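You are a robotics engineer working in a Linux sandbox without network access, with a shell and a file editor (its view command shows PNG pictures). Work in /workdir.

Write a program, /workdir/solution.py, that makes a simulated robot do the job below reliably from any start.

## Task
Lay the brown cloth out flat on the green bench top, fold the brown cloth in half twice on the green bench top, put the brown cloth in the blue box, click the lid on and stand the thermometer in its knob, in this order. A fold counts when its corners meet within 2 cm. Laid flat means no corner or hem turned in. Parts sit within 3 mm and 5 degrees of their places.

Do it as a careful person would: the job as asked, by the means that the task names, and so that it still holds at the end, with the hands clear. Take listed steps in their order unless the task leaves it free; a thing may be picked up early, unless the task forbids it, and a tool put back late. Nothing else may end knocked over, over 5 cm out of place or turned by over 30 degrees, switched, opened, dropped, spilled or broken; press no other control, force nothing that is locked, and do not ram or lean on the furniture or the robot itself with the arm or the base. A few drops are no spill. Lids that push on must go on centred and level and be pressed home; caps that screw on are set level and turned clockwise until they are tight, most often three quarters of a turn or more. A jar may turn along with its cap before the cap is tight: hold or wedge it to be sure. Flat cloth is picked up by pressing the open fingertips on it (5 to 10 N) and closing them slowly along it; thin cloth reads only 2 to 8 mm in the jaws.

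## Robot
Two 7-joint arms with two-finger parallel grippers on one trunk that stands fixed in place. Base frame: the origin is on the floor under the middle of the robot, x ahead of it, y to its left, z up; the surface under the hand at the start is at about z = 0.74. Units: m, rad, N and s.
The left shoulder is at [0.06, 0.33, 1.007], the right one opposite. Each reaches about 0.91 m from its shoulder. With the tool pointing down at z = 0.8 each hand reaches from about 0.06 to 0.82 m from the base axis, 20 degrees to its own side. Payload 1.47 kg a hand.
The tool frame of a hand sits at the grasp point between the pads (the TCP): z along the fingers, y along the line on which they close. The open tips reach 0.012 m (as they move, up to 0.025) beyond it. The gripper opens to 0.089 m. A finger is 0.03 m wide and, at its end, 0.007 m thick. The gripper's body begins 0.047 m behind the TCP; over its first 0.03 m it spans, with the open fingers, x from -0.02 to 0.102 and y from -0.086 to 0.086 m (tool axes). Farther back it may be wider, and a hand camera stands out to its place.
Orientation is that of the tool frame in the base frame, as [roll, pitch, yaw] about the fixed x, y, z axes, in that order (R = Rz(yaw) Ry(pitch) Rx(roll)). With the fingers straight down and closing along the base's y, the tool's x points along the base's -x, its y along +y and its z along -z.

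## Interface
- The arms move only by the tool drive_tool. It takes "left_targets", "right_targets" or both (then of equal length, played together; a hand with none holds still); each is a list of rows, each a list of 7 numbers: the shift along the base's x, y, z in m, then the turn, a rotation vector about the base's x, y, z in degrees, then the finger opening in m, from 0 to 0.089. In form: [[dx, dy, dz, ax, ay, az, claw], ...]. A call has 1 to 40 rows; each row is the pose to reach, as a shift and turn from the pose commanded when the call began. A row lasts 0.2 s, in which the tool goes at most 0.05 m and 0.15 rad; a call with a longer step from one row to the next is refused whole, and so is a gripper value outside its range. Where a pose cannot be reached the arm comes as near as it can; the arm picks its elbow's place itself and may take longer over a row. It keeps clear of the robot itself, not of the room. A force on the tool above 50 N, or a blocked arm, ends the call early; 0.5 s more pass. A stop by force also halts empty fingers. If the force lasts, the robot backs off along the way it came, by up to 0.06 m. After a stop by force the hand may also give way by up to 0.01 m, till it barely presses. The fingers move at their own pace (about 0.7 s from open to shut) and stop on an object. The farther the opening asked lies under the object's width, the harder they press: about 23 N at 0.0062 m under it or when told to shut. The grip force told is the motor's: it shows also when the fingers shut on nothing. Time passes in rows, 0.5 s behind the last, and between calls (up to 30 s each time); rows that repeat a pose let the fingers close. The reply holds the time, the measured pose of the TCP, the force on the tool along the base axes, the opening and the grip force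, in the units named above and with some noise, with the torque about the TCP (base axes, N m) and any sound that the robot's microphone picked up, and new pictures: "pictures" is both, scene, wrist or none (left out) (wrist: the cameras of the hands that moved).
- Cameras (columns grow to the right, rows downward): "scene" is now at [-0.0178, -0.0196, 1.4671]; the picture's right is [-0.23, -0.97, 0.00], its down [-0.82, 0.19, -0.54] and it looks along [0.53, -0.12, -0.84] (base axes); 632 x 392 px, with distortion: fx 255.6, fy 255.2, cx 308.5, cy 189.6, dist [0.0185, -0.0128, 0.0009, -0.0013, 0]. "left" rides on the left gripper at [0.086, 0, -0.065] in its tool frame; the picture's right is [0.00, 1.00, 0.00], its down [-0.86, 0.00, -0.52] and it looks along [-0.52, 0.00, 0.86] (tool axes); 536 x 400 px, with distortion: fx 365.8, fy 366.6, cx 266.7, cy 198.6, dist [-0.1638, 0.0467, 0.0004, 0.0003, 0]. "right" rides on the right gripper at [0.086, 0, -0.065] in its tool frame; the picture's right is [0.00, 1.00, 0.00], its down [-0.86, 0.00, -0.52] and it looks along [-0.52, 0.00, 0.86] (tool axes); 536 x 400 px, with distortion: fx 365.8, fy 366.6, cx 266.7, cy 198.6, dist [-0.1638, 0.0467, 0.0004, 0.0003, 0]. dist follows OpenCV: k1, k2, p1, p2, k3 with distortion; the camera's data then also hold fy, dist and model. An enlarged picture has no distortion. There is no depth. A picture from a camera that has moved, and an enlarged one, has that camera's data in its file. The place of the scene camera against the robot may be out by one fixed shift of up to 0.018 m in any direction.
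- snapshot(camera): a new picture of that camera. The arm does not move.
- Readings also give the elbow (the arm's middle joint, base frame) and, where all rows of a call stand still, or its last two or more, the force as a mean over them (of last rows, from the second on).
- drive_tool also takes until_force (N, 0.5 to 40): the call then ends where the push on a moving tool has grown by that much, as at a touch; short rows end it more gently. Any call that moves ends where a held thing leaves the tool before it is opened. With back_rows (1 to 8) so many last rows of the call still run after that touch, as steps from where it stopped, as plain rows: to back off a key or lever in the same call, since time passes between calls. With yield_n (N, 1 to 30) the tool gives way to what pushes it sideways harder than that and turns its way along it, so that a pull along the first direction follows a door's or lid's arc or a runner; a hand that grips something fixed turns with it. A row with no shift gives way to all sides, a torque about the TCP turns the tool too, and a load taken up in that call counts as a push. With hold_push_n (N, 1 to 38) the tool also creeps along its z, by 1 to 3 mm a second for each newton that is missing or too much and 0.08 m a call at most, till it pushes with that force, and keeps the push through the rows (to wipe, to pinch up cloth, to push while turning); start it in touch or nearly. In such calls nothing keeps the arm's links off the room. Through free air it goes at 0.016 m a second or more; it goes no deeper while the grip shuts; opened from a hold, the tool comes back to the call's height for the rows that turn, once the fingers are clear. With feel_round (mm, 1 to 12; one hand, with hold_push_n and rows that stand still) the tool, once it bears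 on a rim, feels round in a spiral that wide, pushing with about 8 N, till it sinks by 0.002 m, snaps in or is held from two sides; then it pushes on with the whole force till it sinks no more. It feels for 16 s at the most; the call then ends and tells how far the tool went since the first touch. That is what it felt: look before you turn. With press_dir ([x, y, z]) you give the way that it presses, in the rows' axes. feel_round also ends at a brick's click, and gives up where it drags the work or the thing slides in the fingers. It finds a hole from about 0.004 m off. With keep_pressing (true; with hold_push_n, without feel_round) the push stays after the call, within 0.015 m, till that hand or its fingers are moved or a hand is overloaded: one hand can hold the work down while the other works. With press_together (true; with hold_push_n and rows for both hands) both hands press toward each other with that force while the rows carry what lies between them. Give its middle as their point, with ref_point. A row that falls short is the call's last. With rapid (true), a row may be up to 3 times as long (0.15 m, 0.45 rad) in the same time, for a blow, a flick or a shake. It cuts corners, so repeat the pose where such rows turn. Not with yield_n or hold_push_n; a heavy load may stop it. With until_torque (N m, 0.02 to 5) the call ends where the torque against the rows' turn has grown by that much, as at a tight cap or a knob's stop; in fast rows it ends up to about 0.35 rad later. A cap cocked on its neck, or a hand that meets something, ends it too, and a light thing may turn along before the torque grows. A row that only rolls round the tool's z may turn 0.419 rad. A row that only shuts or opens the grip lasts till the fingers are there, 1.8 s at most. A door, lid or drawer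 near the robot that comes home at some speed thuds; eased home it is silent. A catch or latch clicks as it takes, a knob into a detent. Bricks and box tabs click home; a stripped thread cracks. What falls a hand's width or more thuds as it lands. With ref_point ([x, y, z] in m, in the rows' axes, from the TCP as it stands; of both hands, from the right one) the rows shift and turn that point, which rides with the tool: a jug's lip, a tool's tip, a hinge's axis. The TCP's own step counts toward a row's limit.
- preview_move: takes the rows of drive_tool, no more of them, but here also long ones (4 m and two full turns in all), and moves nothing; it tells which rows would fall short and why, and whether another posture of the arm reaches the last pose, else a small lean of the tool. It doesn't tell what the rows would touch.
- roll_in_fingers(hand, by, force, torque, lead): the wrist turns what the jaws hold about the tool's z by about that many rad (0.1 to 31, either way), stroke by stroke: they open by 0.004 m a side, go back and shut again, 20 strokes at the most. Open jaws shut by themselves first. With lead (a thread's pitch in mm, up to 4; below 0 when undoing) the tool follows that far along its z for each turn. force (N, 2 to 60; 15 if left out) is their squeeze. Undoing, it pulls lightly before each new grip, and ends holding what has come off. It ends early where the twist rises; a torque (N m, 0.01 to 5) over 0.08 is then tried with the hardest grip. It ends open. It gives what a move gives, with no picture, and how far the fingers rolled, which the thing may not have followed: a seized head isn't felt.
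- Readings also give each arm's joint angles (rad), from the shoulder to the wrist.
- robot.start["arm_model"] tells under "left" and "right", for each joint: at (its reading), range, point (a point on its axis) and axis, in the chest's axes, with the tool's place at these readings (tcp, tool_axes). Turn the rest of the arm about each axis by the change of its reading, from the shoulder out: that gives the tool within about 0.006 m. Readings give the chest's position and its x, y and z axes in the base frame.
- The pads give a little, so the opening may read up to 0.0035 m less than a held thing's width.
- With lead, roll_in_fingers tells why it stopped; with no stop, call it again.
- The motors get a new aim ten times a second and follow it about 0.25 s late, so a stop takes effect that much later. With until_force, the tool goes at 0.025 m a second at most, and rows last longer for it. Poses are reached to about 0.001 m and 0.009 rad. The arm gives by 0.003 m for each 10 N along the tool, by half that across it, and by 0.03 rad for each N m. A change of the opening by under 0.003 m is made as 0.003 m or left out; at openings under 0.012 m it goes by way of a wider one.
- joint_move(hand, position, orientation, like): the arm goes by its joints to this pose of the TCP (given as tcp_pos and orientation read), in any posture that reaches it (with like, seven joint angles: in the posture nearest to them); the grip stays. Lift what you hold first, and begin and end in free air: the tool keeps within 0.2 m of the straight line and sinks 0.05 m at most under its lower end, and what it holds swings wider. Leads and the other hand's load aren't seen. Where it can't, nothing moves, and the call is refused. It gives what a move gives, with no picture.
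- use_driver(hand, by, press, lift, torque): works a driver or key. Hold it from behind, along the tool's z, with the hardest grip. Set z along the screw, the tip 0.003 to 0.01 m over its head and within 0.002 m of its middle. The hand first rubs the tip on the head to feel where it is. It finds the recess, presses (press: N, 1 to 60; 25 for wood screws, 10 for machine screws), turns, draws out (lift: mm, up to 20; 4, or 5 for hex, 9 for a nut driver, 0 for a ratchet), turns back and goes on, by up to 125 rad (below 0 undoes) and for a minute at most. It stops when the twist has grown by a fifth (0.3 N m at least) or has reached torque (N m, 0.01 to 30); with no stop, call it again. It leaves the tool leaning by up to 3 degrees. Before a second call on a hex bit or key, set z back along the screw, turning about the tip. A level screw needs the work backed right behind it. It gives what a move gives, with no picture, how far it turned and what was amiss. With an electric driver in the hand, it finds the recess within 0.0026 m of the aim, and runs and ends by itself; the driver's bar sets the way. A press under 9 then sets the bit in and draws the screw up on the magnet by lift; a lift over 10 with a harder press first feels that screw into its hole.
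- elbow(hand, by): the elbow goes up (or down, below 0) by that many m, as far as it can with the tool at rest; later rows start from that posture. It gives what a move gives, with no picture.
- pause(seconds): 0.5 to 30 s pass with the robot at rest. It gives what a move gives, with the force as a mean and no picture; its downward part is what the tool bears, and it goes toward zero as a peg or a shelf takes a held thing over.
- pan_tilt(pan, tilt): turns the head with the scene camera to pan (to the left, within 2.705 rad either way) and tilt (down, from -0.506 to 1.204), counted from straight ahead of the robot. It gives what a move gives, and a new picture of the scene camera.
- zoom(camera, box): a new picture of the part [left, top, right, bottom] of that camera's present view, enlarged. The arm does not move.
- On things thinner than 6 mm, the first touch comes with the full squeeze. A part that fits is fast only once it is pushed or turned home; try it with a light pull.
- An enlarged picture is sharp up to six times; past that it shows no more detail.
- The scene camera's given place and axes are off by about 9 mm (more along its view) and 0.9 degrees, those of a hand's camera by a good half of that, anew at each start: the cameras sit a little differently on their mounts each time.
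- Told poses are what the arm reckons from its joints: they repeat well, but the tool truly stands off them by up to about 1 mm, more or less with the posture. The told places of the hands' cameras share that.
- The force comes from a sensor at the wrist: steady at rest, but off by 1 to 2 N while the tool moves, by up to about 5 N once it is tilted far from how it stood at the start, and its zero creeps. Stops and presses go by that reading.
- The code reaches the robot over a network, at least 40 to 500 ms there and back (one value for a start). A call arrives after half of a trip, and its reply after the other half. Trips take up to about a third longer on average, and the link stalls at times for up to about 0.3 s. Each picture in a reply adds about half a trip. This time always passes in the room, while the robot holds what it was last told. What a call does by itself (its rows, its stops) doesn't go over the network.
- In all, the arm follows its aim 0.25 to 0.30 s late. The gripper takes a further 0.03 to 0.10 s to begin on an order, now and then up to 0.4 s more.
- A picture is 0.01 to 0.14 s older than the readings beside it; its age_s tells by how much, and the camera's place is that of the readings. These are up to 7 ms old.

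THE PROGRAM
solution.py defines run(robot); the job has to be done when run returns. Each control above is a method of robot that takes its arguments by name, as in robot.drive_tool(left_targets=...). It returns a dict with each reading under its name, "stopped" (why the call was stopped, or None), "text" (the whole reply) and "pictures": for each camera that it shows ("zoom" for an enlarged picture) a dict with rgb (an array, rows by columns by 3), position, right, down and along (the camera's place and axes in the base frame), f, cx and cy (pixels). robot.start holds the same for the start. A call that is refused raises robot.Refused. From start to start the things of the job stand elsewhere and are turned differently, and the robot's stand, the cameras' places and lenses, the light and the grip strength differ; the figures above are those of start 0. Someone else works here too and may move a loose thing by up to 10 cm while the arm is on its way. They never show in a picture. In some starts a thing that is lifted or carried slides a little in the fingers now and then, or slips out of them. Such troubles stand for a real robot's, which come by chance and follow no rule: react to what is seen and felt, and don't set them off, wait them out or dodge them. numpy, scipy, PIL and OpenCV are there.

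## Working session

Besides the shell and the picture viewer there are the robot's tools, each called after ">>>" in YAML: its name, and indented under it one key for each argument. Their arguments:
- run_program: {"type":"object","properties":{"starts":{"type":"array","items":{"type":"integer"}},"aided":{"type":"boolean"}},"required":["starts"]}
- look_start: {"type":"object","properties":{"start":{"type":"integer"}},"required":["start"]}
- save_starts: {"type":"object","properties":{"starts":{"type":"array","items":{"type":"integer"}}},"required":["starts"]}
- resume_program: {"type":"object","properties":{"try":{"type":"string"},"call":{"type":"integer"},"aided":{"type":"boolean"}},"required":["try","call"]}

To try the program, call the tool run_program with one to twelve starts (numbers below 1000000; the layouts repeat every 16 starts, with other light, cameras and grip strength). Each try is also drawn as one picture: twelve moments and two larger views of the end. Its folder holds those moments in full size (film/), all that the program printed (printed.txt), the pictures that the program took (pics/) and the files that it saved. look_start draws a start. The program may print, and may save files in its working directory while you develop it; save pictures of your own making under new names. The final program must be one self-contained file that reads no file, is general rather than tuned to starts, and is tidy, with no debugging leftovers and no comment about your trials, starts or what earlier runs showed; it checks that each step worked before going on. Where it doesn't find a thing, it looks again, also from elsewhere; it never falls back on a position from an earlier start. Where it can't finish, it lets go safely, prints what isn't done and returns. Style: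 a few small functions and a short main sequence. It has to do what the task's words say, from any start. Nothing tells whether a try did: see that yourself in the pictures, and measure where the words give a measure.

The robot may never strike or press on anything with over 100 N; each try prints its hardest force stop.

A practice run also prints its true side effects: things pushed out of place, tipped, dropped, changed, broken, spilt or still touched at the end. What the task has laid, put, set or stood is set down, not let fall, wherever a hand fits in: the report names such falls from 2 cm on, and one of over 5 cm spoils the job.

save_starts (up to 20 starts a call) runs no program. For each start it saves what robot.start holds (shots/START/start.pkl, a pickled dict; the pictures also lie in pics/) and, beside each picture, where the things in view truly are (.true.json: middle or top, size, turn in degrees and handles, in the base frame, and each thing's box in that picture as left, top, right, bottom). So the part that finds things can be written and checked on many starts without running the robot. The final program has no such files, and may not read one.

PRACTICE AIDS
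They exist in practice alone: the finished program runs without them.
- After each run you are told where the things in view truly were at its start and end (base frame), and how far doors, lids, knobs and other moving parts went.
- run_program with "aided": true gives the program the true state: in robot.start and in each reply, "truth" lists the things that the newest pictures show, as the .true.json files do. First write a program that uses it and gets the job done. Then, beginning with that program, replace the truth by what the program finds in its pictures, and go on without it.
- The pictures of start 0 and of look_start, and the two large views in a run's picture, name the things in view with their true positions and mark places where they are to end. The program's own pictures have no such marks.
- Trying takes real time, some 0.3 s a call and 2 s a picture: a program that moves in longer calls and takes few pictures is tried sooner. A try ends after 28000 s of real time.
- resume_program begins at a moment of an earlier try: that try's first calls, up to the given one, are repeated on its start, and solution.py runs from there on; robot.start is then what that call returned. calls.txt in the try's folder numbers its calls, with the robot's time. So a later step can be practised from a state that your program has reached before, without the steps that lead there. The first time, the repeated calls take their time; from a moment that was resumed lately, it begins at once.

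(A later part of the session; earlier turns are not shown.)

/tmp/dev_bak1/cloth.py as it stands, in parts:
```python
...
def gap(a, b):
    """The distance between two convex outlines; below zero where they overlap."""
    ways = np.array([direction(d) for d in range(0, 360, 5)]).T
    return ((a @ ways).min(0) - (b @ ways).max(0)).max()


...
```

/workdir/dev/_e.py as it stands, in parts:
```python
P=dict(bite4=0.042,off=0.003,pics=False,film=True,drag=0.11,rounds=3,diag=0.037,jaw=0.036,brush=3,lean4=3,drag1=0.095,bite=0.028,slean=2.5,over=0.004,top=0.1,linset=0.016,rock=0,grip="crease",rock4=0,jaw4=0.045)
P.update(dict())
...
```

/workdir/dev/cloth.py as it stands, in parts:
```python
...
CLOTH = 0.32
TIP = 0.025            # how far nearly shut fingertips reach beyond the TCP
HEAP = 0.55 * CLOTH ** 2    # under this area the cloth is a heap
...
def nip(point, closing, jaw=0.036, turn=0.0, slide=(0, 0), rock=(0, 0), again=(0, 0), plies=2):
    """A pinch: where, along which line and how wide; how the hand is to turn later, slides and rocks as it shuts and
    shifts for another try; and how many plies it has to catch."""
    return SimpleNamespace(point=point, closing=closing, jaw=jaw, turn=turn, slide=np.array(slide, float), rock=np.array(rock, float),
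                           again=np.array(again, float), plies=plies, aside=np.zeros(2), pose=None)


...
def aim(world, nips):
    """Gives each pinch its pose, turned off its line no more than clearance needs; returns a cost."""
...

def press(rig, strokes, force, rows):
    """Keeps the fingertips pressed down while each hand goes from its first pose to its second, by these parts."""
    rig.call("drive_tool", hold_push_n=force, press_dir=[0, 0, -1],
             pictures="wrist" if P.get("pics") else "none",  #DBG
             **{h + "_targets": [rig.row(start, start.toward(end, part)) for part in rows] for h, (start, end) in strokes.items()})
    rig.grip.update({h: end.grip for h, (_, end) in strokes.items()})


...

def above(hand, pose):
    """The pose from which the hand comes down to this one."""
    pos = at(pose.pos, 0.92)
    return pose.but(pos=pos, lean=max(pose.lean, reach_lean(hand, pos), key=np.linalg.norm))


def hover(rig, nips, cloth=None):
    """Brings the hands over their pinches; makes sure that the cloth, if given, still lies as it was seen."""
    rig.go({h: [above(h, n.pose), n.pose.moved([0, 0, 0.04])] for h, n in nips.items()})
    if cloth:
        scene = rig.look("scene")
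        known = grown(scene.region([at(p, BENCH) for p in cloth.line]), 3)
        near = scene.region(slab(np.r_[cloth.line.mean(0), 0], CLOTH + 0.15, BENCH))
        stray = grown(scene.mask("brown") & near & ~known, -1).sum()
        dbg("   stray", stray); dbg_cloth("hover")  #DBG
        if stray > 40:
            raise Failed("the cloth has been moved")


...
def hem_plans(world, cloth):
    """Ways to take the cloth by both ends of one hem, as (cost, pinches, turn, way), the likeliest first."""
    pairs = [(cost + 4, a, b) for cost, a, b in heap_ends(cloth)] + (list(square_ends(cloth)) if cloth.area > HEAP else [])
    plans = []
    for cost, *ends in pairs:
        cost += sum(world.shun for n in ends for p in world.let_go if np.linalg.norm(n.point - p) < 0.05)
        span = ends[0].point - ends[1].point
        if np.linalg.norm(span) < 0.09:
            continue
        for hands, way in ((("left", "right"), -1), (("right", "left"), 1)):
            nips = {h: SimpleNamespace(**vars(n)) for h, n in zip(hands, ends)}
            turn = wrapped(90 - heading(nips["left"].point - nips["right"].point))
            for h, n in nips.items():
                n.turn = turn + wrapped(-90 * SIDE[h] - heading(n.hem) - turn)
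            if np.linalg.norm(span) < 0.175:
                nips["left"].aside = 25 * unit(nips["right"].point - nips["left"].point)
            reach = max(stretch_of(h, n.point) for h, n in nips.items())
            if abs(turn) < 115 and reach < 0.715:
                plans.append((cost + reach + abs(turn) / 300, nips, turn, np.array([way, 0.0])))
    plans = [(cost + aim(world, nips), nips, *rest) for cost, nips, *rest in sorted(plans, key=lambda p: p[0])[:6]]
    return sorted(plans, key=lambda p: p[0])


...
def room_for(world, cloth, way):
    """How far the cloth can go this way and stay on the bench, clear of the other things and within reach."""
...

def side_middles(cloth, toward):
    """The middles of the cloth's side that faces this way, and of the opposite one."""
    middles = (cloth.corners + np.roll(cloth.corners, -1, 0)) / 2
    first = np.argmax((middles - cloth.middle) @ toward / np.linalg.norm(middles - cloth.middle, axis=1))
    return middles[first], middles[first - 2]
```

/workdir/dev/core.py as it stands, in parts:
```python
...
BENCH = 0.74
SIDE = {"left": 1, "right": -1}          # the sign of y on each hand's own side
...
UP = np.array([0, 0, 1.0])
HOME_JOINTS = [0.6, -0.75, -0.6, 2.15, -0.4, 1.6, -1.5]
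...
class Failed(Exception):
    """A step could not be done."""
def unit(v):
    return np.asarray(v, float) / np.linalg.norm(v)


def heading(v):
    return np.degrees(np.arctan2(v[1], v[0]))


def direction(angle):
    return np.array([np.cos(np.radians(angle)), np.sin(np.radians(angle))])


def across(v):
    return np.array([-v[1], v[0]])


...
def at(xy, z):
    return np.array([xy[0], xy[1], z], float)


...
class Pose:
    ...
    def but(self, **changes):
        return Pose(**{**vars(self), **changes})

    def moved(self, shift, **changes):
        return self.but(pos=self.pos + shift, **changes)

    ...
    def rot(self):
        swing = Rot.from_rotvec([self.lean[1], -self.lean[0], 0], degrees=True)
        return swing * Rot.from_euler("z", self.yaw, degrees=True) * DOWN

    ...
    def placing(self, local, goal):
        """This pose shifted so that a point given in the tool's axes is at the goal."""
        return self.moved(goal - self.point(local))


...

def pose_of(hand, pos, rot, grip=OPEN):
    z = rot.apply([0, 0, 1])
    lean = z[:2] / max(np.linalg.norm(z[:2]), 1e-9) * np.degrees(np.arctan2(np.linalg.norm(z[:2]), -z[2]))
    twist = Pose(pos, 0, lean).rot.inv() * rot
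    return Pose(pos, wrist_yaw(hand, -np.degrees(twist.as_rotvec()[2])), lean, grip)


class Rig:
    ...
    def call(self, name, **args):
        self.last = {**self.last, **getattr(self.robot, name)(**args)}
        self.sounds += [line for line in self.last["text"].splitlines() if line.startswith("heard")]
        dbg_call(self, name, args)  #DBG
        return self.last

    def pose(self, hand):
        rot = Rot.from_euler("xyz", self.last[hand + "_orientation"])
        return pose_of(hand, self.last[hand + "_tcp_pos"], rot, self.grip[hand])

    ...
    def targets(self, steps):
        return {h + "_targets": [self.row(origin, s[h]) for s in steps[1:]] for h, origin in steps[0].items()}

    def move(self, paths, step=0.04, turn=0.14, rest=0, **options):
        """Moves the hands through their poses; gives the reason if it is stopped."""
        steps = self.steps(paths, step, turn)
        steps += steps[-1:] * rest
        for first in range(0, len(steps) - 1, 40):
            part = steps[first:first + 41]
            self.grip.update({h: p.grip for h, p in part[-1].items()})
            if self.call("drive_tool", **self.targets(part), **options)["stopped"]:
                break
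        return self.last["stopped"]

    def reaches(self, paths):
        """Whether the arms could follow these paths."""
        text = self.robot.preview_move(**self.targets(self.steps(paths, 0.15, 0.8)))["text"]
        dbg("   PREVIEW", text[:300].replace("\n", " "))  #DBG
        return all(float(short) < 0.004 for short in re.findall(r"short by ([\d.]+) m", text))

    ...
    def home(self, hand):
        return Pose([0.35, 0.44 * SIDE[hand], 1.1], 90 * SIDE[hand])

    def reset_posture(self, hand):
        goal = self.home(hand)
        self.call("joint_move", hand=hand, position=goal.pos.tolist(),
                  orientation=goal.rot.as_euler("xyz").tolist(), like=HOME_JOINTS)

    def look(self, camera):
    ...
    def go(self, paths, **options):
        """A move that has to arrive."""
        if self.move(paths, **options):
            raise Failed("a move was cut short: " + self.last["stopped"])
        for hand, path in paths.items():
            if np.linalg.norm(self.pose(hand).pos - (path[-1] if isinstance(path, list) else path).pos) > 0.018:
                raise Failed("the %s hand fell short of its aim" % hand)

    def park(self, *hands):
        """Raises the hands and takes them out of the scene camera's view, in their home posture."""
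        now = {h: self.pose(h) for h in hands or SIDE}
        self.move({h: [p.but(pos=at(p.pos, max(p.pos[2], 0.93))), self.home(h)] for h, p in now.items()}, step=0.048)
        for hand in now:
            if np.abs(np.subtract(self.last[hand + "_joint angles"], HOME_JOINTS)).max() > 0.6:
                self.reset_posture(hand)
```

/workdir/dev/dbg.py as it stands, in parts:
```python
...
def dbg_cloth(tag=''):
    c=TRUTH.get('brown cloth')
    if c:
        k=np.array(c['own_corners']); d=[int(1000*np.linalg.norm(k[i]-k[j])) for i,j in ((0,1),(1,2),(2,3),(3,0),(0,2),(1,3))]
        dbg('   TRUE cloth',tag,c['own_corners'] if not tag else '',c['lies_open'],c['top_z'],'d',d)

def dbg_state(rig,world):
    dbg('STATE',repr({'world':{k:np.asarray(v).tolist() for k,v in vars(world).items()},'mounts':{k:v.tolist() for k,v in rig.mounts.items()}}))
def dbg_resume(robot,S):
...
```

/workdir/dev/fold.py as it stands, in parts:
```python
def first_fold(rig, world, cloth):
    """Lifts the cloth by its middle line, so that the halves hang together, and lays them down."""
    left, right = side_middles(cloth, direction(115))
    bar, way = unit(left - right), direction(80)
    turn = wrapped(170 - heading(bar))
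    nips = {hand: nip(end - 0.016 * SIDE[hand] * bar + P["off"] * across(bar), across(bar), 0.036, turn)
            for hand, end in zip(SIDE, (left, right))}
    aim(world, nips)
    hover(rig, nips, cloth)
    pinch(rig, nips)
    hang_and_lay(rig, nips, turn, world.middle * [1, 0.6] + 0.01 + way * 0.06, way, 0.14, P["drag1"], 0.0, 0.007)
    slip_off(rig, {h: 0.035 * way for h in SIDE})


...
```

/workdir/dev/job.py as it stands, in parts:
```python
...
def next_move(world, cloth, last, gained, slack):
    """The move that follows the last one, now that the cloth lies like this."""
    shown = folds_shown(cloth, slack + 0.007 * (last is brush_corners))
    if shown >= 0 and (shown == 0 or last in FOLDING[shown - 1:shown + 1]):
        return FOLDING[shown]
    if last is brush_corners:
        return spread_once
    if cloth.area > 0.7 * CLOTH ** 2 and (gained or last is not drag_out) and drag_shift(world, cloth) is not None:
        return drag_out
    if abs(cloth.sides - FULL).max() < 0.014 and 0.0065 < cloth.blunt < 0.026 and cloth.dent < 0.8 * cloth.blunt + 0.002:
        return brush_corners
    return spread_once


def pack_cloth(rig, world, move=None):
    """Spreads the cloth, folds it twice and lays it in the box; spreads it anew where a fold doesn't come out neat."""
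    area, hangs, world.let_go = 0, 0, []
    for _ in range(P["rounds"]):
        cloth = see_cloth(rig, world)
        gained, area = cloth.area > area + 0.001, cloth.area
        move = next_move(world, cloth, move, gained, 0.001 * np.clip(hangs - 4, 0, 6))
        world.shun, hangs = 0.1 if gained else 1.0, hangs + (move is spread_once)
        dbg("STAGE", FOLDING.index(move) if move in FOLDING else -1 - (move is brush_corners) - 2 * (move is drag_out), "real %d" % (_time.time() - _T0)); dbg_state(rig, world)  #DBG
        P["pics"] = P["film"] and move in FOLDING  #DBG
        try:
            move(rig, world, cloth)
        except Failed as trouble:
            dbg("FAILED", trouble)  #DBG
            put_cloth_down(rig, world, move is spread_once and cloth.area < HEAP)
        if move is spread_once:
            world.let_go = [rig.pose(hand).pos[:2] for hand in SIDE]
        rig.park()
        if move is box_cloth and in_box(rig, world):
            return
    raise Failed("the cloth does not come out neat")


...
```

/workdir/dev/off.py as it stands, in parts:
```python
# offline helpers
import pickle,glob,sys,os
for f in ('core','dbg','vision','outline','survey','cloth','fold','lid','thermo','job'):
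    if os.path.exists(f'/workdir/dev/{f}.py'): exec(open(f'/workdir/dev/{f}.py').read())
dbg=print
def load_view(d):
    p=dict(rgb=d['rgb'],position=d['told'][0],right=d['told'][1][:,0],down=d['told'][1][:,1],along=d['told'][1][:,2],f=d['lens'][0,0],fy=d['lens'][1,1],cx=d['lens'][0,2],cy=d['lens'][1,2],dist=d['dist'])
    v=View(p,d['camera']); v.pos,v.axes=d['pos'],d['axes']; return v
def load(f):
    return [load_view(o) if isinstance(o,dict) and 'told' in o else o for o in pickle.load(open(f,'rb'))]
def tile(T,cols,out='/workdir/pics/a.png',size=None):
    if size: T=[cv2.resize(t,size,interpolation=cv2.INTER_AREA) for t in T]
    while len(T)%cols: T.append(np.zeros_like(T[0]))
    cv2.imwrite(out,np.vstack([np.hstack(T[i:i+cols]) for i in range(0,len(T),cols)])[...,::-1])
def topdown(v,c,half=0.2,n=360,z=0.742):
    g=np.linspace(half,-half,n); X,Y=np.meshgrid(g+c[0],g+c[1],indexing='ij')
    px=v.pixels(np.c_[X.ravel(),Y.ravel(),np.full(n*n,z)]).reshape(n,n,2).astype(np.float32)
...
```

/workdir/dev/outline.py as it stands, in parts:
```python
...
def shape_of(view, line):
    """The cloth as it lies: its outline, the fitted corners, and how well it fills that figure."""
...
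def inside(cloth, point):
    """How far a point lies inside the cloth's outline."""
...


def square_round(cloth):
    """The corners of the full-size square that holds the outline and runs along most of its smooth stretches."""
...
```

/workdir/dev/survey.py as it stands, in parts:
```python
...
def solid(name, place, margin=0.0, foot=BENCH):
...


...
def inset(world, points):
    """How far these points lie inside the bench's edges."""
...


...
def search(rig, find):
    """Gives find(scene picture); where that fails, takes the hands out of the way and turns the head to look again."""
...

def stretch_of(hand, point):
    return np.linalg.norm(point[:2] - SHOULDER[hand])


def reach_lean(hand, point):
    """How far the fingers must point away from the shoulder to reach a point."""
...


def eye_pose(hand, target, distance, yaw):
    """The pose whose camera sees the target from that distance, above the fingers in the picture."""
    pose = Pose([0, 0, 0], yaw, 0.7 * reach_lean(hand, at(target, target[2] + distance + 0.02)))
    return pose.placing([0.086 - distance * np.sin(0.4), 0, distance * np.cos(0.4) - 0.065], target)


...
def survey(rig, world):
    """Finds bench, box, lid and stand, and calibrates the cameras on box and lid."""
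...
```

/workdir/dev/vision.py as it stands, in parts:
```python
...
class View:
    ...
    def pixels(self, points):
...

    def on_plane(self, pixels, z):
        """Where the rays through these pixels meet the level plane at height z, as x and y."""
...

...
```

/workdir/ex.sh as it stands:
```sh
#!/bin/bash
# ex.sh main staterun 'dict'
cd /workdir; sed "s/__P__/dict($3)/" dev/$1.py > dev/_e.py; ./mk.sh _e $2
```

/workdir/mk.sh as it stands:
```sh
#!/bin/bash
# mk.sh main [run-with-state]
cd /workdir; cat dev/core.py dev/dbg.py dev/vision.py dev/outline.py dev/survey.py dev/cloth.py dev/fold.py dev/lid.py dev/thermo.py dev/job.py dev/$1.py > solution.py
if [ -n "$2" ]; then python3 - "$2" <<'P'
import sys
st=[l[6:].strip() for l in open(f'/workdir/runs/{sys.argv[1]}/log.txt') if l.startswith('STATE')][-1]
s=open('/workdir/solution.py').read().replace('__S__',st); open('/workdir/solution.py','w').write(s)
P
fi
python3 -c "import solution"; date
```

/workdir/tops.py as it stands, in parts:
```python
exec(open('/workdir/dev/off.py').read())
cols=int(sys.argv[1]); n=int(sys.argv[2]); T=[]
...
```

```bash
cd /workdir && python3 - <<'E'
s=open('dev/core.py').read()
a=s.index('    def move(self'); b=s.index('    def reaches(')
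s=s[:a]+'''    def move(self, paths, step=0.04, turn=0.14, rest=0, **options):
        """Moves the hands through their poses, also past one that they only just miss; gives the reason if it is stopped."""
        steps = self.steps(paths, step, turn)
        steps += steps[-1:] * rest
        while len(steps) > 1:
            self.grip.update({h: p.grip for h, p in steps[:41][-1].items()})
            reply = self.call("drive_tool", **self.targets(steps[:41]), **options)
            short = re.search(r"row (\\d+): .* short by ([\\d.]+) m", reply["text"])
            left = steps[1 + (int(short[1]) if short else 40):]
            if reply["stopped"] or not left or short and float(short[2]) > 0.015:
                break
            steps = self.steps({h: [s[h] for s in left] for h in paths}, step, turn)
        return self.last["stopped"]

'''+s[b:]
s=s.replace('''        self.call("joint_move", hand=hand, position=goal.pos.tolist(),
                  orientation=goal.rot.as_euler("xyz").tolist(), like=HOME_JOINTS)
''','''        with contextlib.suppress(self.robot.Refused):
            self.call("joint_move", hand=hand, position=goal.pos.tolist(),
                      orientation=goal.rot.as_euler("xyz").tolist(), like=HOME_JOINTS)
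''')
a=s.index('    def park(')
s=s[:a]+'''    def park(self, *hands):
        """Raises the hands and takes them out of the scene camera's view, in their home posture."""
        hands = hands or SIDE
        self.move({h: [above(h, self.pose(h)), self.home(h)] for h in hands}, step=0.048)
        for hand in hands:
            if np.linalg.norm(self.pose(hand).pos - self.home(hand).pos) > 0.02:
                self.move({hand: [above(hand, self.pose(hand)), self.home(hand)]})
            if np.abs(np.subtract(self.last[hand + "_joint angles"], HOME_JOINTS)).max() > 0.6:
                self.reset_posture(hand)
'''
t=open('dev/survey.py').read()
a=t.index('def stretch_of'); b=t.index('def eye_pose')
helpers=t[a:b]; open('dev/survey.py','w').write(t[:a]+t[b:])
c=open('dev/cloth.py').read()
a=c.index('def above('); b=c.index('def hover(')
c=c[:a]+c[b:]
s=s.replace('def pose_of(',helpers+'''def above(hand, pose):
    """The pose from which the hand comes down to this one."""
    pos = at(pose.pos, max(pose.pos[2], 0.925))
    return pose.but(pos=pos, lean=max(pose.lean, reach_lean(hand, pos), key=np.linalg.norm))


def pose_of(''')
open('dev/core.py','w').write(s)

c=c.replace('''def press(rig, strokes, force, rows):''','''def press(rig, strokes, force, rows, **options):''').replace('''hold_push_n=force, press_dir=[0, 0, -1],
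''','''hold_push_n=force, press_dir=[0, 0, -1], **options,
''')
c=c.replace('''            nips = {h: SimpleNamespace(**vars(n)) for h, n in zip(hands, ends)}
''','''            way *= -1 if P["flip"] and cloth.area < HEAP else 1
            nips = {h: SimpleNamespace(**vars(n)) for h, n in zip(hands, ends)}
''')
a=c.index('def side_middles')
c=c[:a]+'''def flaws(world, cloth):
    """Where the cloth falls short of the full square, and how to mend it: (worth, middle, way, reach, lack, pull)."""
    square = square_round(cloth)
    middle, runs, found = square.mean(0), np.arange(0, 0.25, 0.002), []
    for point in np.linspace(square, np.roll(square, -1, 0), 5)[:4].reshape(-1, 2):
        way, depth = unit(point - middle), -inside(cloth, point)
        if depth > 0.007:
            edge = max(run * (inside(cloth, middle + run * way) > 0) for run in runs)
            back = max(run * (inside(cloth, middle - run * way) > 0.02) for run in runs)
            lack = np.linalg.norm(point - middle) - edge
            for pull in (0, min(room_for(world, cloth, -way), 2 * lack + 0.035)):
                tried = sum(1 for w, p in world.tried if w @ way > 0.85 and bool(p) == bool(pull))
                worth = depth * 0.1 ** tried * (P["wpull"] * (pull > 0.04) if pull else P["wstroke"])
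                start = edge - (min(lack - 0.004, pull / 2 - 0.01) if pull else lack + 0.015)
                found.append(SimpleNamespace(worth=worth, way=way, pull=pull, hold=middle - back * way, lack=lack,
                                             start=middle + max(start, 0.18 - back) * way, end=point + 0.008 * way))
    return sorted((f for f in found if f.worth > 0.006), key=lambda f: -f.worth)


def pressing(hand, n, *points):
    """The pinch's pose with the fingertips on the bench at the first point, leaning enough to reach them all."""
    lean = max((reach_lean(hand, at(p, BENCH)) for p in points), key=np.linalg.norm)
    return n.pose.but(lean=lean).placing([0, 0, TIP], at(points[0], BENCH + np.linalg.norm(lean) / 4000))


def stroke_out(rig, world, cloth):
    """One hand presses on a turned-in part and strokes it outward, or stays on it while the other draws the cloth away."""
    for f in flaws(world, cloth)[:4]:
        world.tried.append((f.way, f.pull))
        ends = (f.start, f.start if f.pull else f.end), (f.hold, f.hold - f.pull * f.way)
        hands = min(itertools.permutations(SIDE), key=lambda hs: max(stretch_of(h, p) for h, e in zip(hs, ends) for p in e))
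        nips = {hands[0]: nip(ends[0][1], f.way, 0.004), hands[1]: nip(ends[1][1], across(f.way), 0.012)}
        aim(world, nips)
        for hand, end in zip(hands, ends):
            nips[hand].pose = pressing(hand, nips[hand], *end)
        strokes = {h: (nips[h].pose, nips[h].pose.moved(at(e[1] - e[0], 0))) for h, e in zip(hands, ends)}
        if rig.reaches({h: [above(h, a), a, b] for h, (a, b) in strokes.items()}):
            break
    else:
        raise Failed("the turned-in part is out of reach")
    dbg("   STROKE", "pull %.3f" % f.pull if f.pull else "stroke", "way %d lack %.3f" % (heading(f.way), f.lack), hands, f.start, f.end, f.hold)  #DBG
    hover(rig, nips, cloth)
    rig.go({h: n.pose.moved(0.006 * UP) for h, n in nips.items()}, step=0.012)
    forces = dict(zip(hands, (P["light"], 12)))
    still, moving = hands if f.pull else hands[::-1]
    press(rig, {still: strokes[still]}, forces[still], [0] * 9, keep_pressing=True)
    press(rig, {moving: strokes[moving]}, forces[moving], np.r_[[0] * 8, np.linspace(0, 1, 24), 1])


'''+c[a:]
open('dev/cloth.py','w').write(c)

j=open('dev/job.py').read()
a=j.index('    if last is brush_corners:\n'); b=j.index('def pack_cloth')
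j=j[:a]+'''    return stroke_out if cloth.area > P["open"] * CLOTH ** 2 and flaws(world, cloth) else spread_once


'''+j[b:]
j=j.replace('''    area, hangs, world.let_go = 0, 0, []
''','''    area, hangs, world.let_go, world.tried = 0, 0, [], []
''')
j=j.replace('''        gained, area = cloth.area > area + 0.001, cloth.area
''','''        gained, area = cloth.area > area + 0.0004, cloth.area
        world.tried = [] if move is spread_once else world.tried[:-1] if gained else world.tried
        if _time.time() - _T0 > P["limit"]: break  #DBG
''')
j=j.replace('-1 - (move is brush_corners) - 2 * (move is drag_out)','-1 - (move is stroke_out)').replace('slack + 0.007 * (last is brush_corners)','slack')
open('dev/job.py','w').write(j)
d=open('dev/dbg.py').read().replace("for k,v in vars(world).items()}","for k,v in vars(world).items() if k!='tried'}")
open('dev/dbg.py','w').write(d)
f=open('dev/fold.py').read().replace('world.middle * [1, 0.6] + 0.01 + way * 0.06','[max(0.5, world.bench[:, 0].min() + 0.2), 0.6 * world.middle[1] + 0.01] + way * 0.06')
open('dev/fold.py','w').write(f)
for f in('m1','m3','e15'):
    s=open(f'dev/{f}.py').read()
    s=s.replace('jaw4=0.045)','jaw4=0.045,flip=False,wpull=1,wstroke=0.9,light=3,open=0.58,limit=1e9)')
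    open(f'dev/{f}.py','w').write(s)
E
cat > /tmp/seq.py <<'E'
# seq.py COLS PX run:from-to ... : states with the pinches really taken (from the log) and true corners
exec(open('/workdir/dev/off.py').read())
import ast
T=[]; n=int(sys.argv[2]); C=int(sys.argv[1])
for a in sys.argv[3:]:
    r,rg=(a.split(':')+['1-99'])[:2]; lo,hi=map(int,rg.split('-'))
    L=open(f'runs/{r}/log.txt').read().split('SEEN')[1:]
    for k,(f,part) in enumerate(zip(sorted(glob.glob(f'runs/{r}/*_cloth.pkl')),L),1):
        if not lo<=k<=hi: continue
        v,line,tr=load(f)
        c=(line.max(0)+line.min(0))/2; half=0.19
        im=topdown(v,c,half,n); im=np.clip((im.astype(float)-25)*1.4,0,255).astype(np.uint8)
        px=lambda q:(int((half-(q[1]-c[1]))/2/half*n),int((half-(q[0]-c[0]))/2/half*n))
        if tr and 'own_corners' in tr and len(tr['own_corners'])==4 and min(np.linalg.norm(line-np.mean(tr['own_corners'],0)[:2],axis=1))<0.3:
            for j,Pt in enumerate(tr['own_corners']):
                p=px(v.on_plane(v.pixels([Pt]),0.742)[0])
                cv2.circle(im,p,2,(255,0,0),-1); cv2.putText(im,'z%d'%((Pt[2]-0.741)*1000),(min(max(p[0]-10,0),n-25),p[1]+(14 if p[1]<n/2 else -6)),0,0.38,(255,255,255),1)
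        for l in part.split('\n'):
            if re.match(r'\[\d+\] go<pinch',l):
                for h,x,y,yaw,w in re.findall(r'\| (l|r) \[([-\d.]+), ([-\d.]+), [-\d.]+\] y(-?\d+) .*? w([\d.]+)',l):
                    p=np.array([float(x),float(y)]); d=direction(float(yaw)+90); e=across(d)
                    for s in(-1,1): cv2.line(im,px(p+s*d*float(w)/2-0.012*e),px(p+s*d*float(w)/2+0.012*e),(0,255,255) if h=='l' else (255,0,255),1)
            if 'STROKE' in l:
                q=[np.array([float(x) for x in g.split()]) for g in re.findall(r'\[([-\d. ]+)\]',l)]
                m=re.search(r'pull ([\d.]+)',l)
                if m: cv2.circle(im,px(q[0]),5,(0,0,255),2); cv2.arrowedLine(im,px(q[2]),px(q[2]+unit(q[2]-q[0])*float(m[1])),(0,0,255),1); cv2.putText(im,m[1],(n//2-15,n//2),0,0.4,(0,0,255),1)
                else: cv2.arrowedLine(im,px(q[0]),px(q[1]),(0,90,0),2); cv2.circle(im,px(q[2]),4,(0,90,0),2)
        st=re.search(r'STAGE (\S+)',part)
        cv2.putText(im,'%s #%d s%s %s'%(r.replace('_start','_'),k,st and st.group(1),'FAIL' if 'FAILED' in part.split('DONE')[0] else ''),(3,12),0,0.4,(255,255,0),1); T.append(im)
    if os.environ.get('ROWS'):
        while len(T)%C: T.append(np.zeros_like(T[0]))
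tile(T,C)
E
./ex.sh m3 "" "v=[[dict(slean=3.2,rock=7,linset=0.025,rounds=20,limit=1000)],[dict(grip='along',bite4=0.01),dict(grip='hem',bite4=0.036,lean4=5.5,rock4=9),dict(grip='corner',bite4=0.045,lean4=5,rock4=9)],[dict(flip=False,light=2),dict(flip=True,wpull=0.8,wstroke=1,light=2),dict(flip=False,light=4),dict(flip=True,wpull=0.8,wstroke=1,light=4)]]"
cat > /tmp/t.py <<'E'
exec(open('/workdir/dev/off.py').read())
P=dict(wpull=1,wstroke=0.9)
import time
st=[l[6:] for l in open('runs/047_start0/log.txt') if l.startswith('STATE')][-1]
world=SimpleNamespace(**{k:np.array(v) for k,v in eval(st)['world'].items()}); world.tried=[]
for f in sorted(glob.glob('runs/047_start0/*_cloth.pkl'))[3:6]:
    v,line,tr=load(f); t=time.time(); F=flaws(world,shape_of(v,line)); print(time.time()-t,F[:2])
E
python3 /tmp/t.py
```

```text
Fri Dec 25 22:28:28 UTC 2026
0.10288858413696289 [namespace(worth=np.float64(0.10858135055422809), way=array([-0.9205, -0.3907]), pull=np.float64(0.07), hold=array([0.6586, 0.018 ]), lack=np.float64(0.12780970388562796), start=array([ 0.4054, -0.0895]), end=array([ 0.2574, -0.1523])), namespace(worth=0.09772321549880528, way=array([-0.9205, -0.3907]), pull=0, hold=array([0.6586, 0.018 ]), lack=np.float64(0.12780970388562796), start=array([ 0.4929, -0.0524]), end=array([ 0.2574, -0.1523]))]
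0.07266855239868164 [namespace(worth=0.07440095675879499, way=array([-0.3907,  0.9205]), pull=0, hold=array([ 0.5895, -0.1549]), lack=np.float64(0.08380970388562797), start=array([0.5192, 0.0108]), end=array([0.4465, 0.1818])), namespace(worth=0.07440095675879499, way=array([-0.3907,  0.9205]), pull=np.float64(0.0), hold=array([ 0.5895, -0.1549]), lack=np.float64(0.08380970388562797), start=array([0.5192, 0.0108]), end=array([0.4465, 0.1818]))]
0.0609130859375 [namespace(worth=0.07559897123417401, way=array([-0.3907,  0.9205]), pull=0, hold=array([ 0.6069, -0.1227]), lack=np.float64(0.08580970388562795), start=array([0.5366, 0.043 ]), end=array([0.4616, 0.2195])), namespace(worth=0.07559897123417401, way=array([-0.3907,  0.9205]), pull=np.float64(0.0), hold=array([ 0.6069, -0.1227]), lack=np.float64(0.08580970388562795), start=array([0.5366, 0.043 ]), end=array([0.4616, 0.2195]))]
```

```bash
cd /workdir && python3 - <<'E'
c=open('dev/cloth.py').read()
c=c.replace('''start=middle + max(start, 0.18 - back) * way, end=point + 0.008 * way))''','''start=middle + max(start, 0.18 - back) * way, end=middle + end * way))''')
c=c.replace('''            lack = np.linalg.norm(point - middle) - edge
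''','''            lack = np.linalg.norm(point - middle) - edge
            end = max(run * is_clear(world, middle + run * way) for run in runs[runs < edge + lack + 0.008])
''')
c=c.replace('def flaws(','''def is_clear(world, point):
    """Whether there is room for the fingers at this point of the bench."""
    return inset(world, point)[0] > 0.005 and all(gap(point, solid(name, getattr(world, name))) > least
                                                  for name, least in (("box", 0.055), ("lid", 0.02), ("stand", 0.02)))


def flaws(''')
open('dev/cloth.py','w').write(c)
E
python3 /tmp/t.py | cut -c1-100; ./mk.sh _e
```

```text
0.30132579803466797 [namespace(worth=np.float64(0.10858135055422809), way=array([-0.9205, -0.3907]),
0.21756482124328613 [namespace(worth=0.07440095675879499, way=array([-0.3907,  0.9205]), pull=0, hol
0.22575831413269043 [namespace(worth=0.07559897123417401, way=array([-0.3907,  0.9205]), pull=0, hol
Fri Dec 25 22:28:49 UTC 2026
```

>>> run_program:
  starts: [0,1,2,3,4,5,6,7,8,9,10,11]
  aided: true

```text
start 0: the program ran to its end; ended at 376 s after 168 calls; force stops 0; side effects: none; picture: runs/049_start0/film.png
truly, at the start (base frame, m): brown cloth middle [0.44, -0.105, 0.758], its own corners [[0.477, -0.031, 0.741], [0.545, -0.1, 0.742], [0.331, -0.171, 0.741], [0.345, 0.009, 0.742]], 33% lying open; green bench top top [0.6, -0.1, 0.74], turned -90.0 degrees; blue box top [0.47, -0.425, 0.798], turned -90.0 degrees; thermometer middle [0.311, 0.16, 0.76], turned 68.0 degrees; white lid middle [0.599, 0.144, 0.76], turned 70.0 degrees; blue box middle [0.47, -0.425, 0.791], turned -90.0 degrees; thermometer stand middle [0.33, 0.225, 0.758], turned -90.0 degrees
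truly, at the end (base frame, m): brown cloth middle [0.566, -0.001, 0.744], its own corners [[0.715, 0.174, 0.743], [0.417, 0.103, 0.741], [0.422, -0.096, 0.754], [0.687, -0.046, 0.743]], 67% lying open; green bench top top [0.6, -0.1, 0.74], turned -90.0 degrees; blue box top [0.47, -0.425, 0.798], turned -90.0 degrees; thermometer middle [0.311, 0.16, 0.76], turned 68.0 degrees; white lid middle [0.6, 0.305, 0.76], turned 90.0 degrees; blue box middle [0.47, -0.425, 0.791], turned -90.0 degrees; thermometer stand middle [0.33, 0.225, 0.758], turned -90.0 degrees
Trouble: the cloth does not come out neat

start 1: the program ran to its end; ended at 462 s after 214 calls; force stops 0; side effects: none; picture: runs/049_start1/film.png
truly, at the start (base frame, m): brown cloth middle [0.533, 0.068, 0.755], its own corners [[0.577, 0.116, 0.741], [0.644, 0.084, 0.744], [0.451, -0.044, 0.741], [0.462, 0.175, 0.742]], 37% lying open; green bench top top [0.65, 0.05, 0.74], turned -90.0 degrees; blue box top [0.52, -0.275, 0.798], turned -90.0 degrees; thermometer middle [0.434, 0.282, 0.76], turned -84.0 degrees; white lid middle [0.706, 0.415, 0.76], turned -58.0 degrees; blue box middle [0.52, -0.275, 0.791], turned -90.0 degrees; thermometer stand middle [0.386, 0.375, 0.758], turned -94.0 degrees
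truly, at the end (base frame, m):

start 2: the program ran to its end; ended at 482 s after 228 calls; force stops 0; side effects: none; picture: runs/049_start2/film.png
truly, at the start (base frame, m): brown cloth middle [0.513, -0.011, 0.757], its own corners [[0.579, 0.024, 0.741], [0.617, -0.043, 0.747], [0.4, -0.076, 0.741], [0.486, 0.124, 0.741]], 35% lying open; green bench top top [0.7, 0.05, 0.74], turned -90.0 degrees; blue box top [0.57, -0.275, 0.798], turned -90.0 degrees; thermometer middle [0.541, 0.241, 0.76], turned -147.0 degrees; white lid middle [0.756, 0.336, 0.76], turned 8.0 degrees; blue box middle [0.57, -0.275, 0.791], turned -90.0 degrees; thermometer stand middle [0.43, 0.375, 0.758], turned -90.0 degrees
truly, at the end (base frame, m): brown cloth middle [0.671, -0.088, 0.746], its own corners [[0.857, 0.009, 0.741], [0.775, -0.244, 0.741], [0.526, -0.107, 0.741], [0.555, 0.098, 0.746]], 74% lying open; green bench top top [0.7, 0.05, 0.74], turned -90.0 degrees; blue box top [0.57, -0.275, 0.798], turned -90.0 degrees; thermometer middle [0.541, 0.379, 0.76], turned 133.0 degrees; white lid middle [0.737, 0.436, 0.76], turned 0.0 degrees; thermometer stand middle [0.43, 0.375, 0.758], turned -90.0 degrees; blue box middle [0.57, -0.275, 0.791], turned -90.0 degrees
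Trouble: the cloth does not come out neat

start 3: the program ran to its end; ended at 439 s after 199 calls; force stops 0; side effects: none; picture: runs/049_start3/film.png
truly, at the start (base frame, m): brown cloth middle [0.485, 0.02, 0.756], its own corners [[0.538, 0.059, 0.741], [0.59, 0.013, 0.741], [0.404, -0.063, 0.741], [0.453, 0.128, 0.742]], 29% lying open; green bench top top [0.65, 0.05, 0.74], turned -90.0 degrees; blue box top [0.52, -0.275, 0.798], turned -90.0 degrees; thermometer middle [0.421, 0.217, 0.76], turned 108.0 degrees; white lid middle [0.707, 0.322, 0.76], turned 110.0 degrees; thermometer stand middle [0.38, 0.375, 0.758], turned -90.0 degrees; blue box middle [0.52, -0.275, 0.791], turned -90.0 degrees
truly, at the end (base frame, m): brown cloth middle [0.516, -0.271, 0.808], its own corners [[0.591, -0.212, 0.828], [0.566, -0.242, 0.827], [0.507, -0.185, 0.801], [0.566, -0.189, 0.803]], 21% lying open; green bench top top [0.65, 0.05, 0.74], turned -90.0 degrees; blue box top [0.52, -0.275, 0.798], turned -90.0 degrees; thermometer middle [0.481, 0.377, 0.76], turned 28.0 degrees; white lid middle [0.708, 0.442, 0.76], turned 90.0 degrees; thermometer stand middle [0.38, 0.375, 0.758], turned -90.0 degrees; blue box middle [0.52, -0.275, 0.791], turned -90.0 degrees

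start 4: the program ran to its end; ended at 462 s after 219 calls; force stops 0; side effects: none; picture: runs/049_start4/film.png
truly, at the start (base frame, m): brown cloth middle [0.487, -0.034, 0.757], its own corners [[0.529, 0.016, 0.741], [0.589, -0.031, 0.741], [0.406, -0.157, 0.742], [0.424, 0.081, 0.742]], 33% lying open; green bench top top [0.6, 0.0, 0.74], turned -90.0 degrees; blue box top [0.47, -0.325, 0.798], turned -90.0 degrees; thermometer middle [0.302, 0.284, 0.768], turned 79.0 degrees; white lid middle [0.588, 0.375, 0.76], turned 116.0 degrees; thermometer stand middle [0.324, 0.321, 0.758], turned -111.0 degrees; blue box middle [0.47, -0.325, 0.791], turned -90.0 degrees
truly, at the end (base frame, m): brown cloth middle [0.504, 0.03, 0.742], its own corners [[0.342, 0.196, 0.748], [0.667, 0.185, 0.741], [0.654, -0.133, 0.75], [0.342, -0.127, 0.747]], 97% lying open; green bench top top [0.6, 0.0, 0.74], turned -90.0 degrees; blue box top [0.47, -0.325, 0.798], turned -90.0 degrees; thermometer middle [0.302, 0.284, 0.768], turned 79.0 degrees; white lid middle [0.588, 0.394, 0.76], turned 90.0 degrees; blue box middle [0.47, -0.325, 0.791], turned -90.0 degrees; thermometer stand middle [0.324, 0.321, 0.758], turned -111.0 degrees
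Trouble: the cloth does not come out neat

start 5: the program ran to its end; ended at 470 s after 223 calls; force stops 0; side effects: none; picture: runs/049_start5/film.png
truly, at the start (base frame, m): brown cloth middle [0.443, -0.038, 0.755], its own corners [[0.5, 0.003, 0.741], [0.547, -0.057, 0.749], [0.336, -0.086, 0.741], [0.395, 0.085, 0.742]], 30% lying open; green bench top top [0.6, 0.0, 0.74], turned -90.0 degrees; blue box top [0.47, -0.325, 0.798], turned -90.0 degrees; thermometer middle [0.325, 0.114, 0.76], turned 130.0 degrees; white lid middle [0.54, 0.387, 0.76], turned 111.0 degrees; thermometer stand middle [0.309, 0.218, 0.758], turned -95.0 degrees; blue box middle [0.47, -0.325, 0.791], turned -90.0 degrees
truly, at the end (base frame, m): brown cloth middle [0.472, -0.336, 0.803], its own corners [[0.55, -0.405, 0.82], [0.545, -0.399, 0.799], [0.551, -0.381, 0.799], [0.521, -0.379, 0.809]], 26% lying open; green bench top top [0.6, 0.0, 0.74], turned -90.0 degrees; blue box top [0.47, -0.325, 0.798], turned -90.0 degrees; thermometer middle [0.325, 0.333, 0.76], turned 50.0 degrees; white lid middle [0.541, 0.388, 0.76], turned 90.0 degrees; blue box middle [0.47, -0.325, 0.791], turned -90.0 degrees; thermometer stand middle [0.309, 0.218, 0.758], turned -95.0 degrees

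start 6: the program ran to its end; ended at 398 s after 198 calls; force stops 4, the hardest at 76 N; side effects: none; picture: runs/049_start6/film.png
truly, at the start (base frame, m): brown cloth middle [0.515, 0.082, 0.756], its own corners [[0.569, 0.121, 0.741], [0.618, 0.088, 0.752], [0.45, -0.022, 0.741], [0.506, 0.191, 0.742]], 33% lying open; green bench top top [0.65, 0.05, 0.74], turned -90.0 degrees; blue box top [0.52, -0.275, 0.798], turned -90.0 degrees; thermometer middle [0.492, 0.308, 0.76], turned 58.0 degrees; white lid middle [0.773, 0.264, 0.76], turned -107.0 degrees; blue box middle [0.52, -0.275, 0.791], turned -90.0 degrees; thermometer stand middle [0.38, 0.375, 0.758], turned -90.0 degrees
truly, at the end (base frame, m): brown cloth middle [0.515, -0.231, 0.813], its own corners [[0.627, -0.256, 0.799], [0.559, -0.17, 0.799], [0.518, -0.129, 0.803], [0.501, -0.11, 0.83]], 27% lying open; green bench top top [0.65, 0.05, 0.74], turned -90.0 degrees; blue box top [0.52, -0.265, 0.798], turned -90.0 degrees; thermometer middle [0.492, 0.308, 0.76], turned 58.0 degrees; white lid middle [0.734, 0.443, 0.76], turned -90.0 degrees; thermometer stand middle [0.38, 0.375, 0.758], turned -90.0 degrees; blue box middle [0.52, -0.265, 0.791], turned -90.0 degrees
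Trouble: the cloth does not come out neat

start 7: the program ran to its end; ended at 448 s after 189 calls; force stops 0; side effects: none; picture: runs/049_start7/film.png
truly, at the start (base frame, m): brown cloth middle [0.442, 0.07, 0.758], its own corners [[0.457, 0.14, 0.741], [0.532, 0.1, 0.741], [0.34, -0.013, 0.741], [0.354, 0.171, 0.742]], 31% lying open; green bench top top [0.6, 0.05, 0.74], turned -90.0 degrees; blue box top [0.47, -0.275, 0.798], turned -90.0 degrees; thermometer middle [0.291, 0.289, 0.76], turned -15.0 degrees; white lid middle [0.652, 0.374, 0.76], turned 45.0 degrees; blue box middle [0.47, -0.275, 0.791], turned -90.0 degrees; thermometer stand middle [0.341, 0.375, 0.758], turned -81.0 degrees
truly, at the end (base frame, m): brown cloth middle [0.516, 0.082, 0.747], its own corners [[0.558, 0.167, 0.743], [0.386, -0.079, 0.763], [0.589, 0.117, 0.746], [0.586, 0.125, 0.741]], 43% lying open; green bench top top [0.6, 0.05, 0.74], turned -90.0 degrees; blue box top [0.47, -0.275, 0.798], turned -90.0 degrees; thermometer middle [0.31, 0.491, 0.76], turned -116.0 degrees; white lid middle [0.652, 0.435, 0.76], turned 90.0 degrees; thermometer stand middle [0.341, 0.375, 0.758], turned -81.0 degrees; blue box middle [0.47, -0.275, 0.791], turned -90.0 degrees
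Trouble: the cloth does not come out neat

start 8: the program ran to its end; ended at 390 s after 178 calls; force stops 0; side effects: none; picture: runs/049_start8/film.png
truly, at the start (base frame, m): brown cloth middle [0.397, 0.034, 0.757], its own corners [[0.457, 0.062, 0.741], [0.497, -0.005, 0.743], [0.279, 0.01, 0.741], [0.369, 0.16, 0.742]], 31% lying open; green bench top top [0.55, 0.05, 0.74], turned -90.0 degrees; blue box top [0.42, -0.275, 0.798], turned -90.0 degrees; thermometer middle [0.298, 0.465, 0.76], turned 0.0 degrees; white lid middle [0.584, 0.379, 0.76], turned -17.0 degrees; blue box middle [0.42, -0.275, 0.791], turned -90.0 degrees; thermometer stand middle [0.28, 0.375, 0.758], turned -90.0 degrees
truly, at the end (base frame, m): brown cloth middle [0.59, 0.049, 0.742], its own corners [[0.721, -0.124, 0.749], [0.453, -0.006, 0.741], [0.458, 0.218, 0.741], [0.775, 0.183, 0.743]], 89% lying open; green bench top top [0.55, 0.05, 0.74], turned -90.0 degrees; blue box top [0.42, -0.275, 0.798], turned -90.0 degrees; thermometer middle [0.298, 0.465, 0.76], turned 0.0 degrees; white lid middle [0.585, 0.44, 0.76], turned 0.0 degrees; thermometer stand middle [0.28, 0.375, 0.758], turned -90.0 degrees; blue box middle [0.42, -0.275, 0.791], turned -90.0 degrees
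Trouble: the cloth does not come out neat

start 9: the program ran to its end; ended at 413 s after 185 calls; force stops 0; side effects: none; picture: runs/049_start9/film.png
truly, at the start (base frame, m): brown cloth middle [0.428, 0.004, 0.756], its own corners [[0.463, 0.061, 0.741], [0.537, 0.034, 0.744], [0.334, -0.088, 0.743], [0.336, 0.098, 0.742]], 32% lying open; green bench top top [0.6, 0.05, 0.74], turned -90.0 degrees; blue box top [0.47, -0.275, 0.798], turned -90.0 degrees; thermometer middle [0.362, 0.386, 0.768], turned -112.0 degrees; white lid middle [0.626, 0.288, 0.76], turned 164.0 degrees; blue box middle [0.47, -0.275, 0.791], turned -90.0 degrees; thermometer stand middle [0.372, 0.415, 0.758], turned -94.0 degrees
truly, at the end (base frame, m): brown cloth middle [0.52, 0.059, 0.742], its own corners [[0.38, -0.114, 0.741], [0.343, 0.198, 0.744], [0.662, 0.235, 0.741], [0.696, -0.085, 0.743]], 94% lying open; green bench top top [0.6, 0.05, 0.74], turned -90.0 degrees; blue box top [0.47, -0.275, 0.798], turned -90.0 degrees; thermometer middle [0.362, 0.386, 0.768], turned -112.0 degrees; white lid middle [0.624, 0.449, 0.76], turned -180.0 degrees; thermometer stand middle [0.372, 0.415, 0.758], turned -94.0 degrees; blue box middle [0.47, -0.275, 0.791], turned -90.0 degrees
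Trouble: the cloth does not come out neat

start 10: the program ran to its end; ended at 414 s after 178 calls; force stops 0; side effects: none; picture: runs/049_start10/film.png
truly, at the start (base frame, m): brown cloth middle [0.505, 0.051, 0.755], its own corners [[0.572, 0.099, 0.743], [0.612, 0.021, 0.743], [0.38, -0.008, 0.744], [0.436, 0.173, 0.742]], 33% lying open; green bench top top [0.65, 0.05, 0.74], turned -90.0 degrees; blue box top [0.52, -0.275, 0.798], turned -90.0 degrees; thermometer middle [0.445, 0.469, 0.76], turned -170.0 degrees; white lid middle [0.701, 0.223, 0.76], turned 80.0 degrees; thermometer stand middle [0.38, 0.375, 0.758], turned -90.0 degrees; blue box middle [0.52, -0.275, 0.791], turned -90.0 degrees
truly, at the end (base frame, m): brown cloth middle [0.575, 0.086, 0.742], its own corners [[0.714, -0.029, 0.741], [0.413, -0.077, 0.744], [0.424, 0.236, 0.741], [0.733, 0.247, 0.741]], 87% lying open; green bench top top [0.65, 0.05, 0.74], turned -90.0 degrees; blue box top [0.52, -0.275, 0.798], turned -90.0 degrees; thermometer middle [0.445, 0.469, 0.76], turned -170.0 degrees; white lid middle [0.722, 0.444, 0.76], turned 80.0 degrees; thermometer stand middle [0.38, 0.375, 0.758], turned -90.0 degrees; blue box middle [0.52, -0.275, 0.791], turned -90.0 degrees
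Trouble: the cloth does not come out neat

start 11: the program ran to its end; ended at 423 s after 196 calls; force stops 0; side effects: none; picture: runs/049_start11/film.png
truly, at the start (base frame, m): brown cloth middle [0.58, 0.005, 0.756], its own corners [[0.616, 0.06, 0.741], [0.668, 0.025, 0.741], [0.488, -0.059, 0.741], [0.506, 0.12, 0.742]], 31% lying open; green bench top top [0.7, 0.0, 0.74], turned -90.0 degrees; blue box top [0.57, -0.325, 0.798], turned -90.0 degrees; thermometer middle [0.431, 0.18, 0.76], turned 160.0 degrees; white lid middle [0.677, 0.335, 0.76], turned 147.0 degrees; blue box middle [0.57, -0.325, 0.791], turned -90.0 degrees; thermometer stand middle [0.43, 0.325, 0.758], turned -90.0 degrees
truly, at the end (base frame, m): brown cloth middle [0.468, 0.062, 0.747], its own corners [[0.414, 0.208, 0.741], [0.428, -0.053, 0.754], [0.642, -0.051, 0.745], [0.508, 0.133, 0.754]], 48% lying open; green bench top top [0.7, 0.0, 0.74], turned -90.0 degrees; blue box top [0.57, -0.325, 0.798], turned -90.0 degrees; thermometer middle [0.509, 0.417, 0.76], turned 79.0 degrees; white lid middle [0.69, 0.347, 0.76], turned 178.0 degrees; thermometer stand middle [0.43, 0.325, 0.758], turned -90.0 degrees; blue box middle [0.57, -0.325, 0.791], turned -90.0 degrees
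Trouble: the cloth does not come out neat
```

```bash
cd /workdir; python3 folds.py 049; grep -h FAILED runs/049*/log.txt | sort | uniq -c; ROWS=1 python3 /tmp/seq.py 11 180 049_start{0,2,4,6,8,10}:1-11
```

```text
049_1   fold1 5.5/2.3 2.3/2.3>None  top-bottom (near,far): out -37  31 along  -5   5  z   0   0   0   1  3D  37  31
049_1   fold2 5.2/3.2 4.9/2.0>None  x 152 151 -157 -146 | y -16 -48  58   6 | z   0   0   0  19  3D 325 2D 325 {slean=3.2, rock=7, linset=0.025, rounds=20, limit=1000
049_1   miss  7.2 5.2>None  x 152 151 -157 -146 | y -16 -48  58   6 | z   0   0   0  19  3D 325 2D 325 {grip=hem, bite4=0.036, lean4=5.5, rock4=9
049_3   fold1 2.5/4.0 2.5/2.5>None  top-bottom (near,far): out -51  33 along  10  -3  z   0   0   0   0  3D  52  33
049_3   fold2 4.3/2.8 4.3/2.8>None  x  16   9 -28   2 | y  12 -20  27 -20 | z   0   0  20  21  3D 63 2D 60 {slean=3.2, rock=7, linset=0.025, rounds=20, limit=1000
049_3   box   6.8 5.9>None  x -50   8   8  34 | y  22  18 -35  -5 | z   0   2  26  27  3D 92 2D 88 {grip=along, bite4=0.01
049_5   fold1 5.2/2.9 2.3/2.9>None  top-bottom (near,far): out -31  29 along  -3   4  z   0   0   0   0  3D  31  29
049_5   fold2 2.9/3.9 2.1/3.1>None  x   8   8 -18   2 | y   9 -20  23 -13 | z   0   0  11   9  3D 51 2D 50 {slean=3.2, rock=7, linset=0.025, rounds=20, limit=1000
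049_5   box   4.4 4.4>None  x   9   3 -21   8 | y  10  -8  12 -14 | z   0   0  10  21  3D 40 2D 39 {grip=corner, bite4=0.045, lean4=5, rock4=9
049_6   fold1 2.6/2.6 2.6/2.6>None  top-bottom (near,far): out   8   2 along   3   5  z   2   5   0   4  3D   9   7
049_6   fold2 4.8/1.9 4.8/1.6 FAILED>None  x 156 160 -154 -164 | y -28 -31  24  34 | z   0   4   5   3  3D 330 2D 330 {slean=3.2, rock=7, linset=0.025, rounds=20, limit=1000
049_6   fold2 8.0/2.9 8.0/2.9>None  x  -1   3   2  -3 | y  -1  -5   0   5 | z   0   2   7   7  3D 13 2D 12 {slean=3.2, rock=7, linset=0.025, rounds=20, limit=1000
049_6   box   1.9 1.9>None  x  18 -45 -63  90 | y  -6  49  52 -94 | z   0   3  26   0  3D 213 2D 211 {grip=along, bite4=0.01
      1 FAILED a move was cut short: stopped in row 22 (right hand): the held thing left the tool; the commanded pose is now the measured one
      1 FAILED a move was cut short: stopped in row 26 (right hand): the force on the tool passed its limit at 76 N (the readings are from after the stop); the commanded pose is now the measured one
      2 FAILED a move was cut short: stopped in row 27 (left hand): the force on the tool passed its limit at 50 N (the readings are from after the stop); the commanded pose is now the measured one
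      1 FAILED a move was cut short: stopped in row 27 (left hand): the force on the tool passed its limit at 62 N (the readings are from after the stop); the commanded pose is now the measured one
      9 FAILED the cloth does not come out neat
      2 FAILED the cloth has slipped out of the fingers
      2 FAILED the fingers do not catch the cloth
      2 FAILED the left hand fell short of its aim
```

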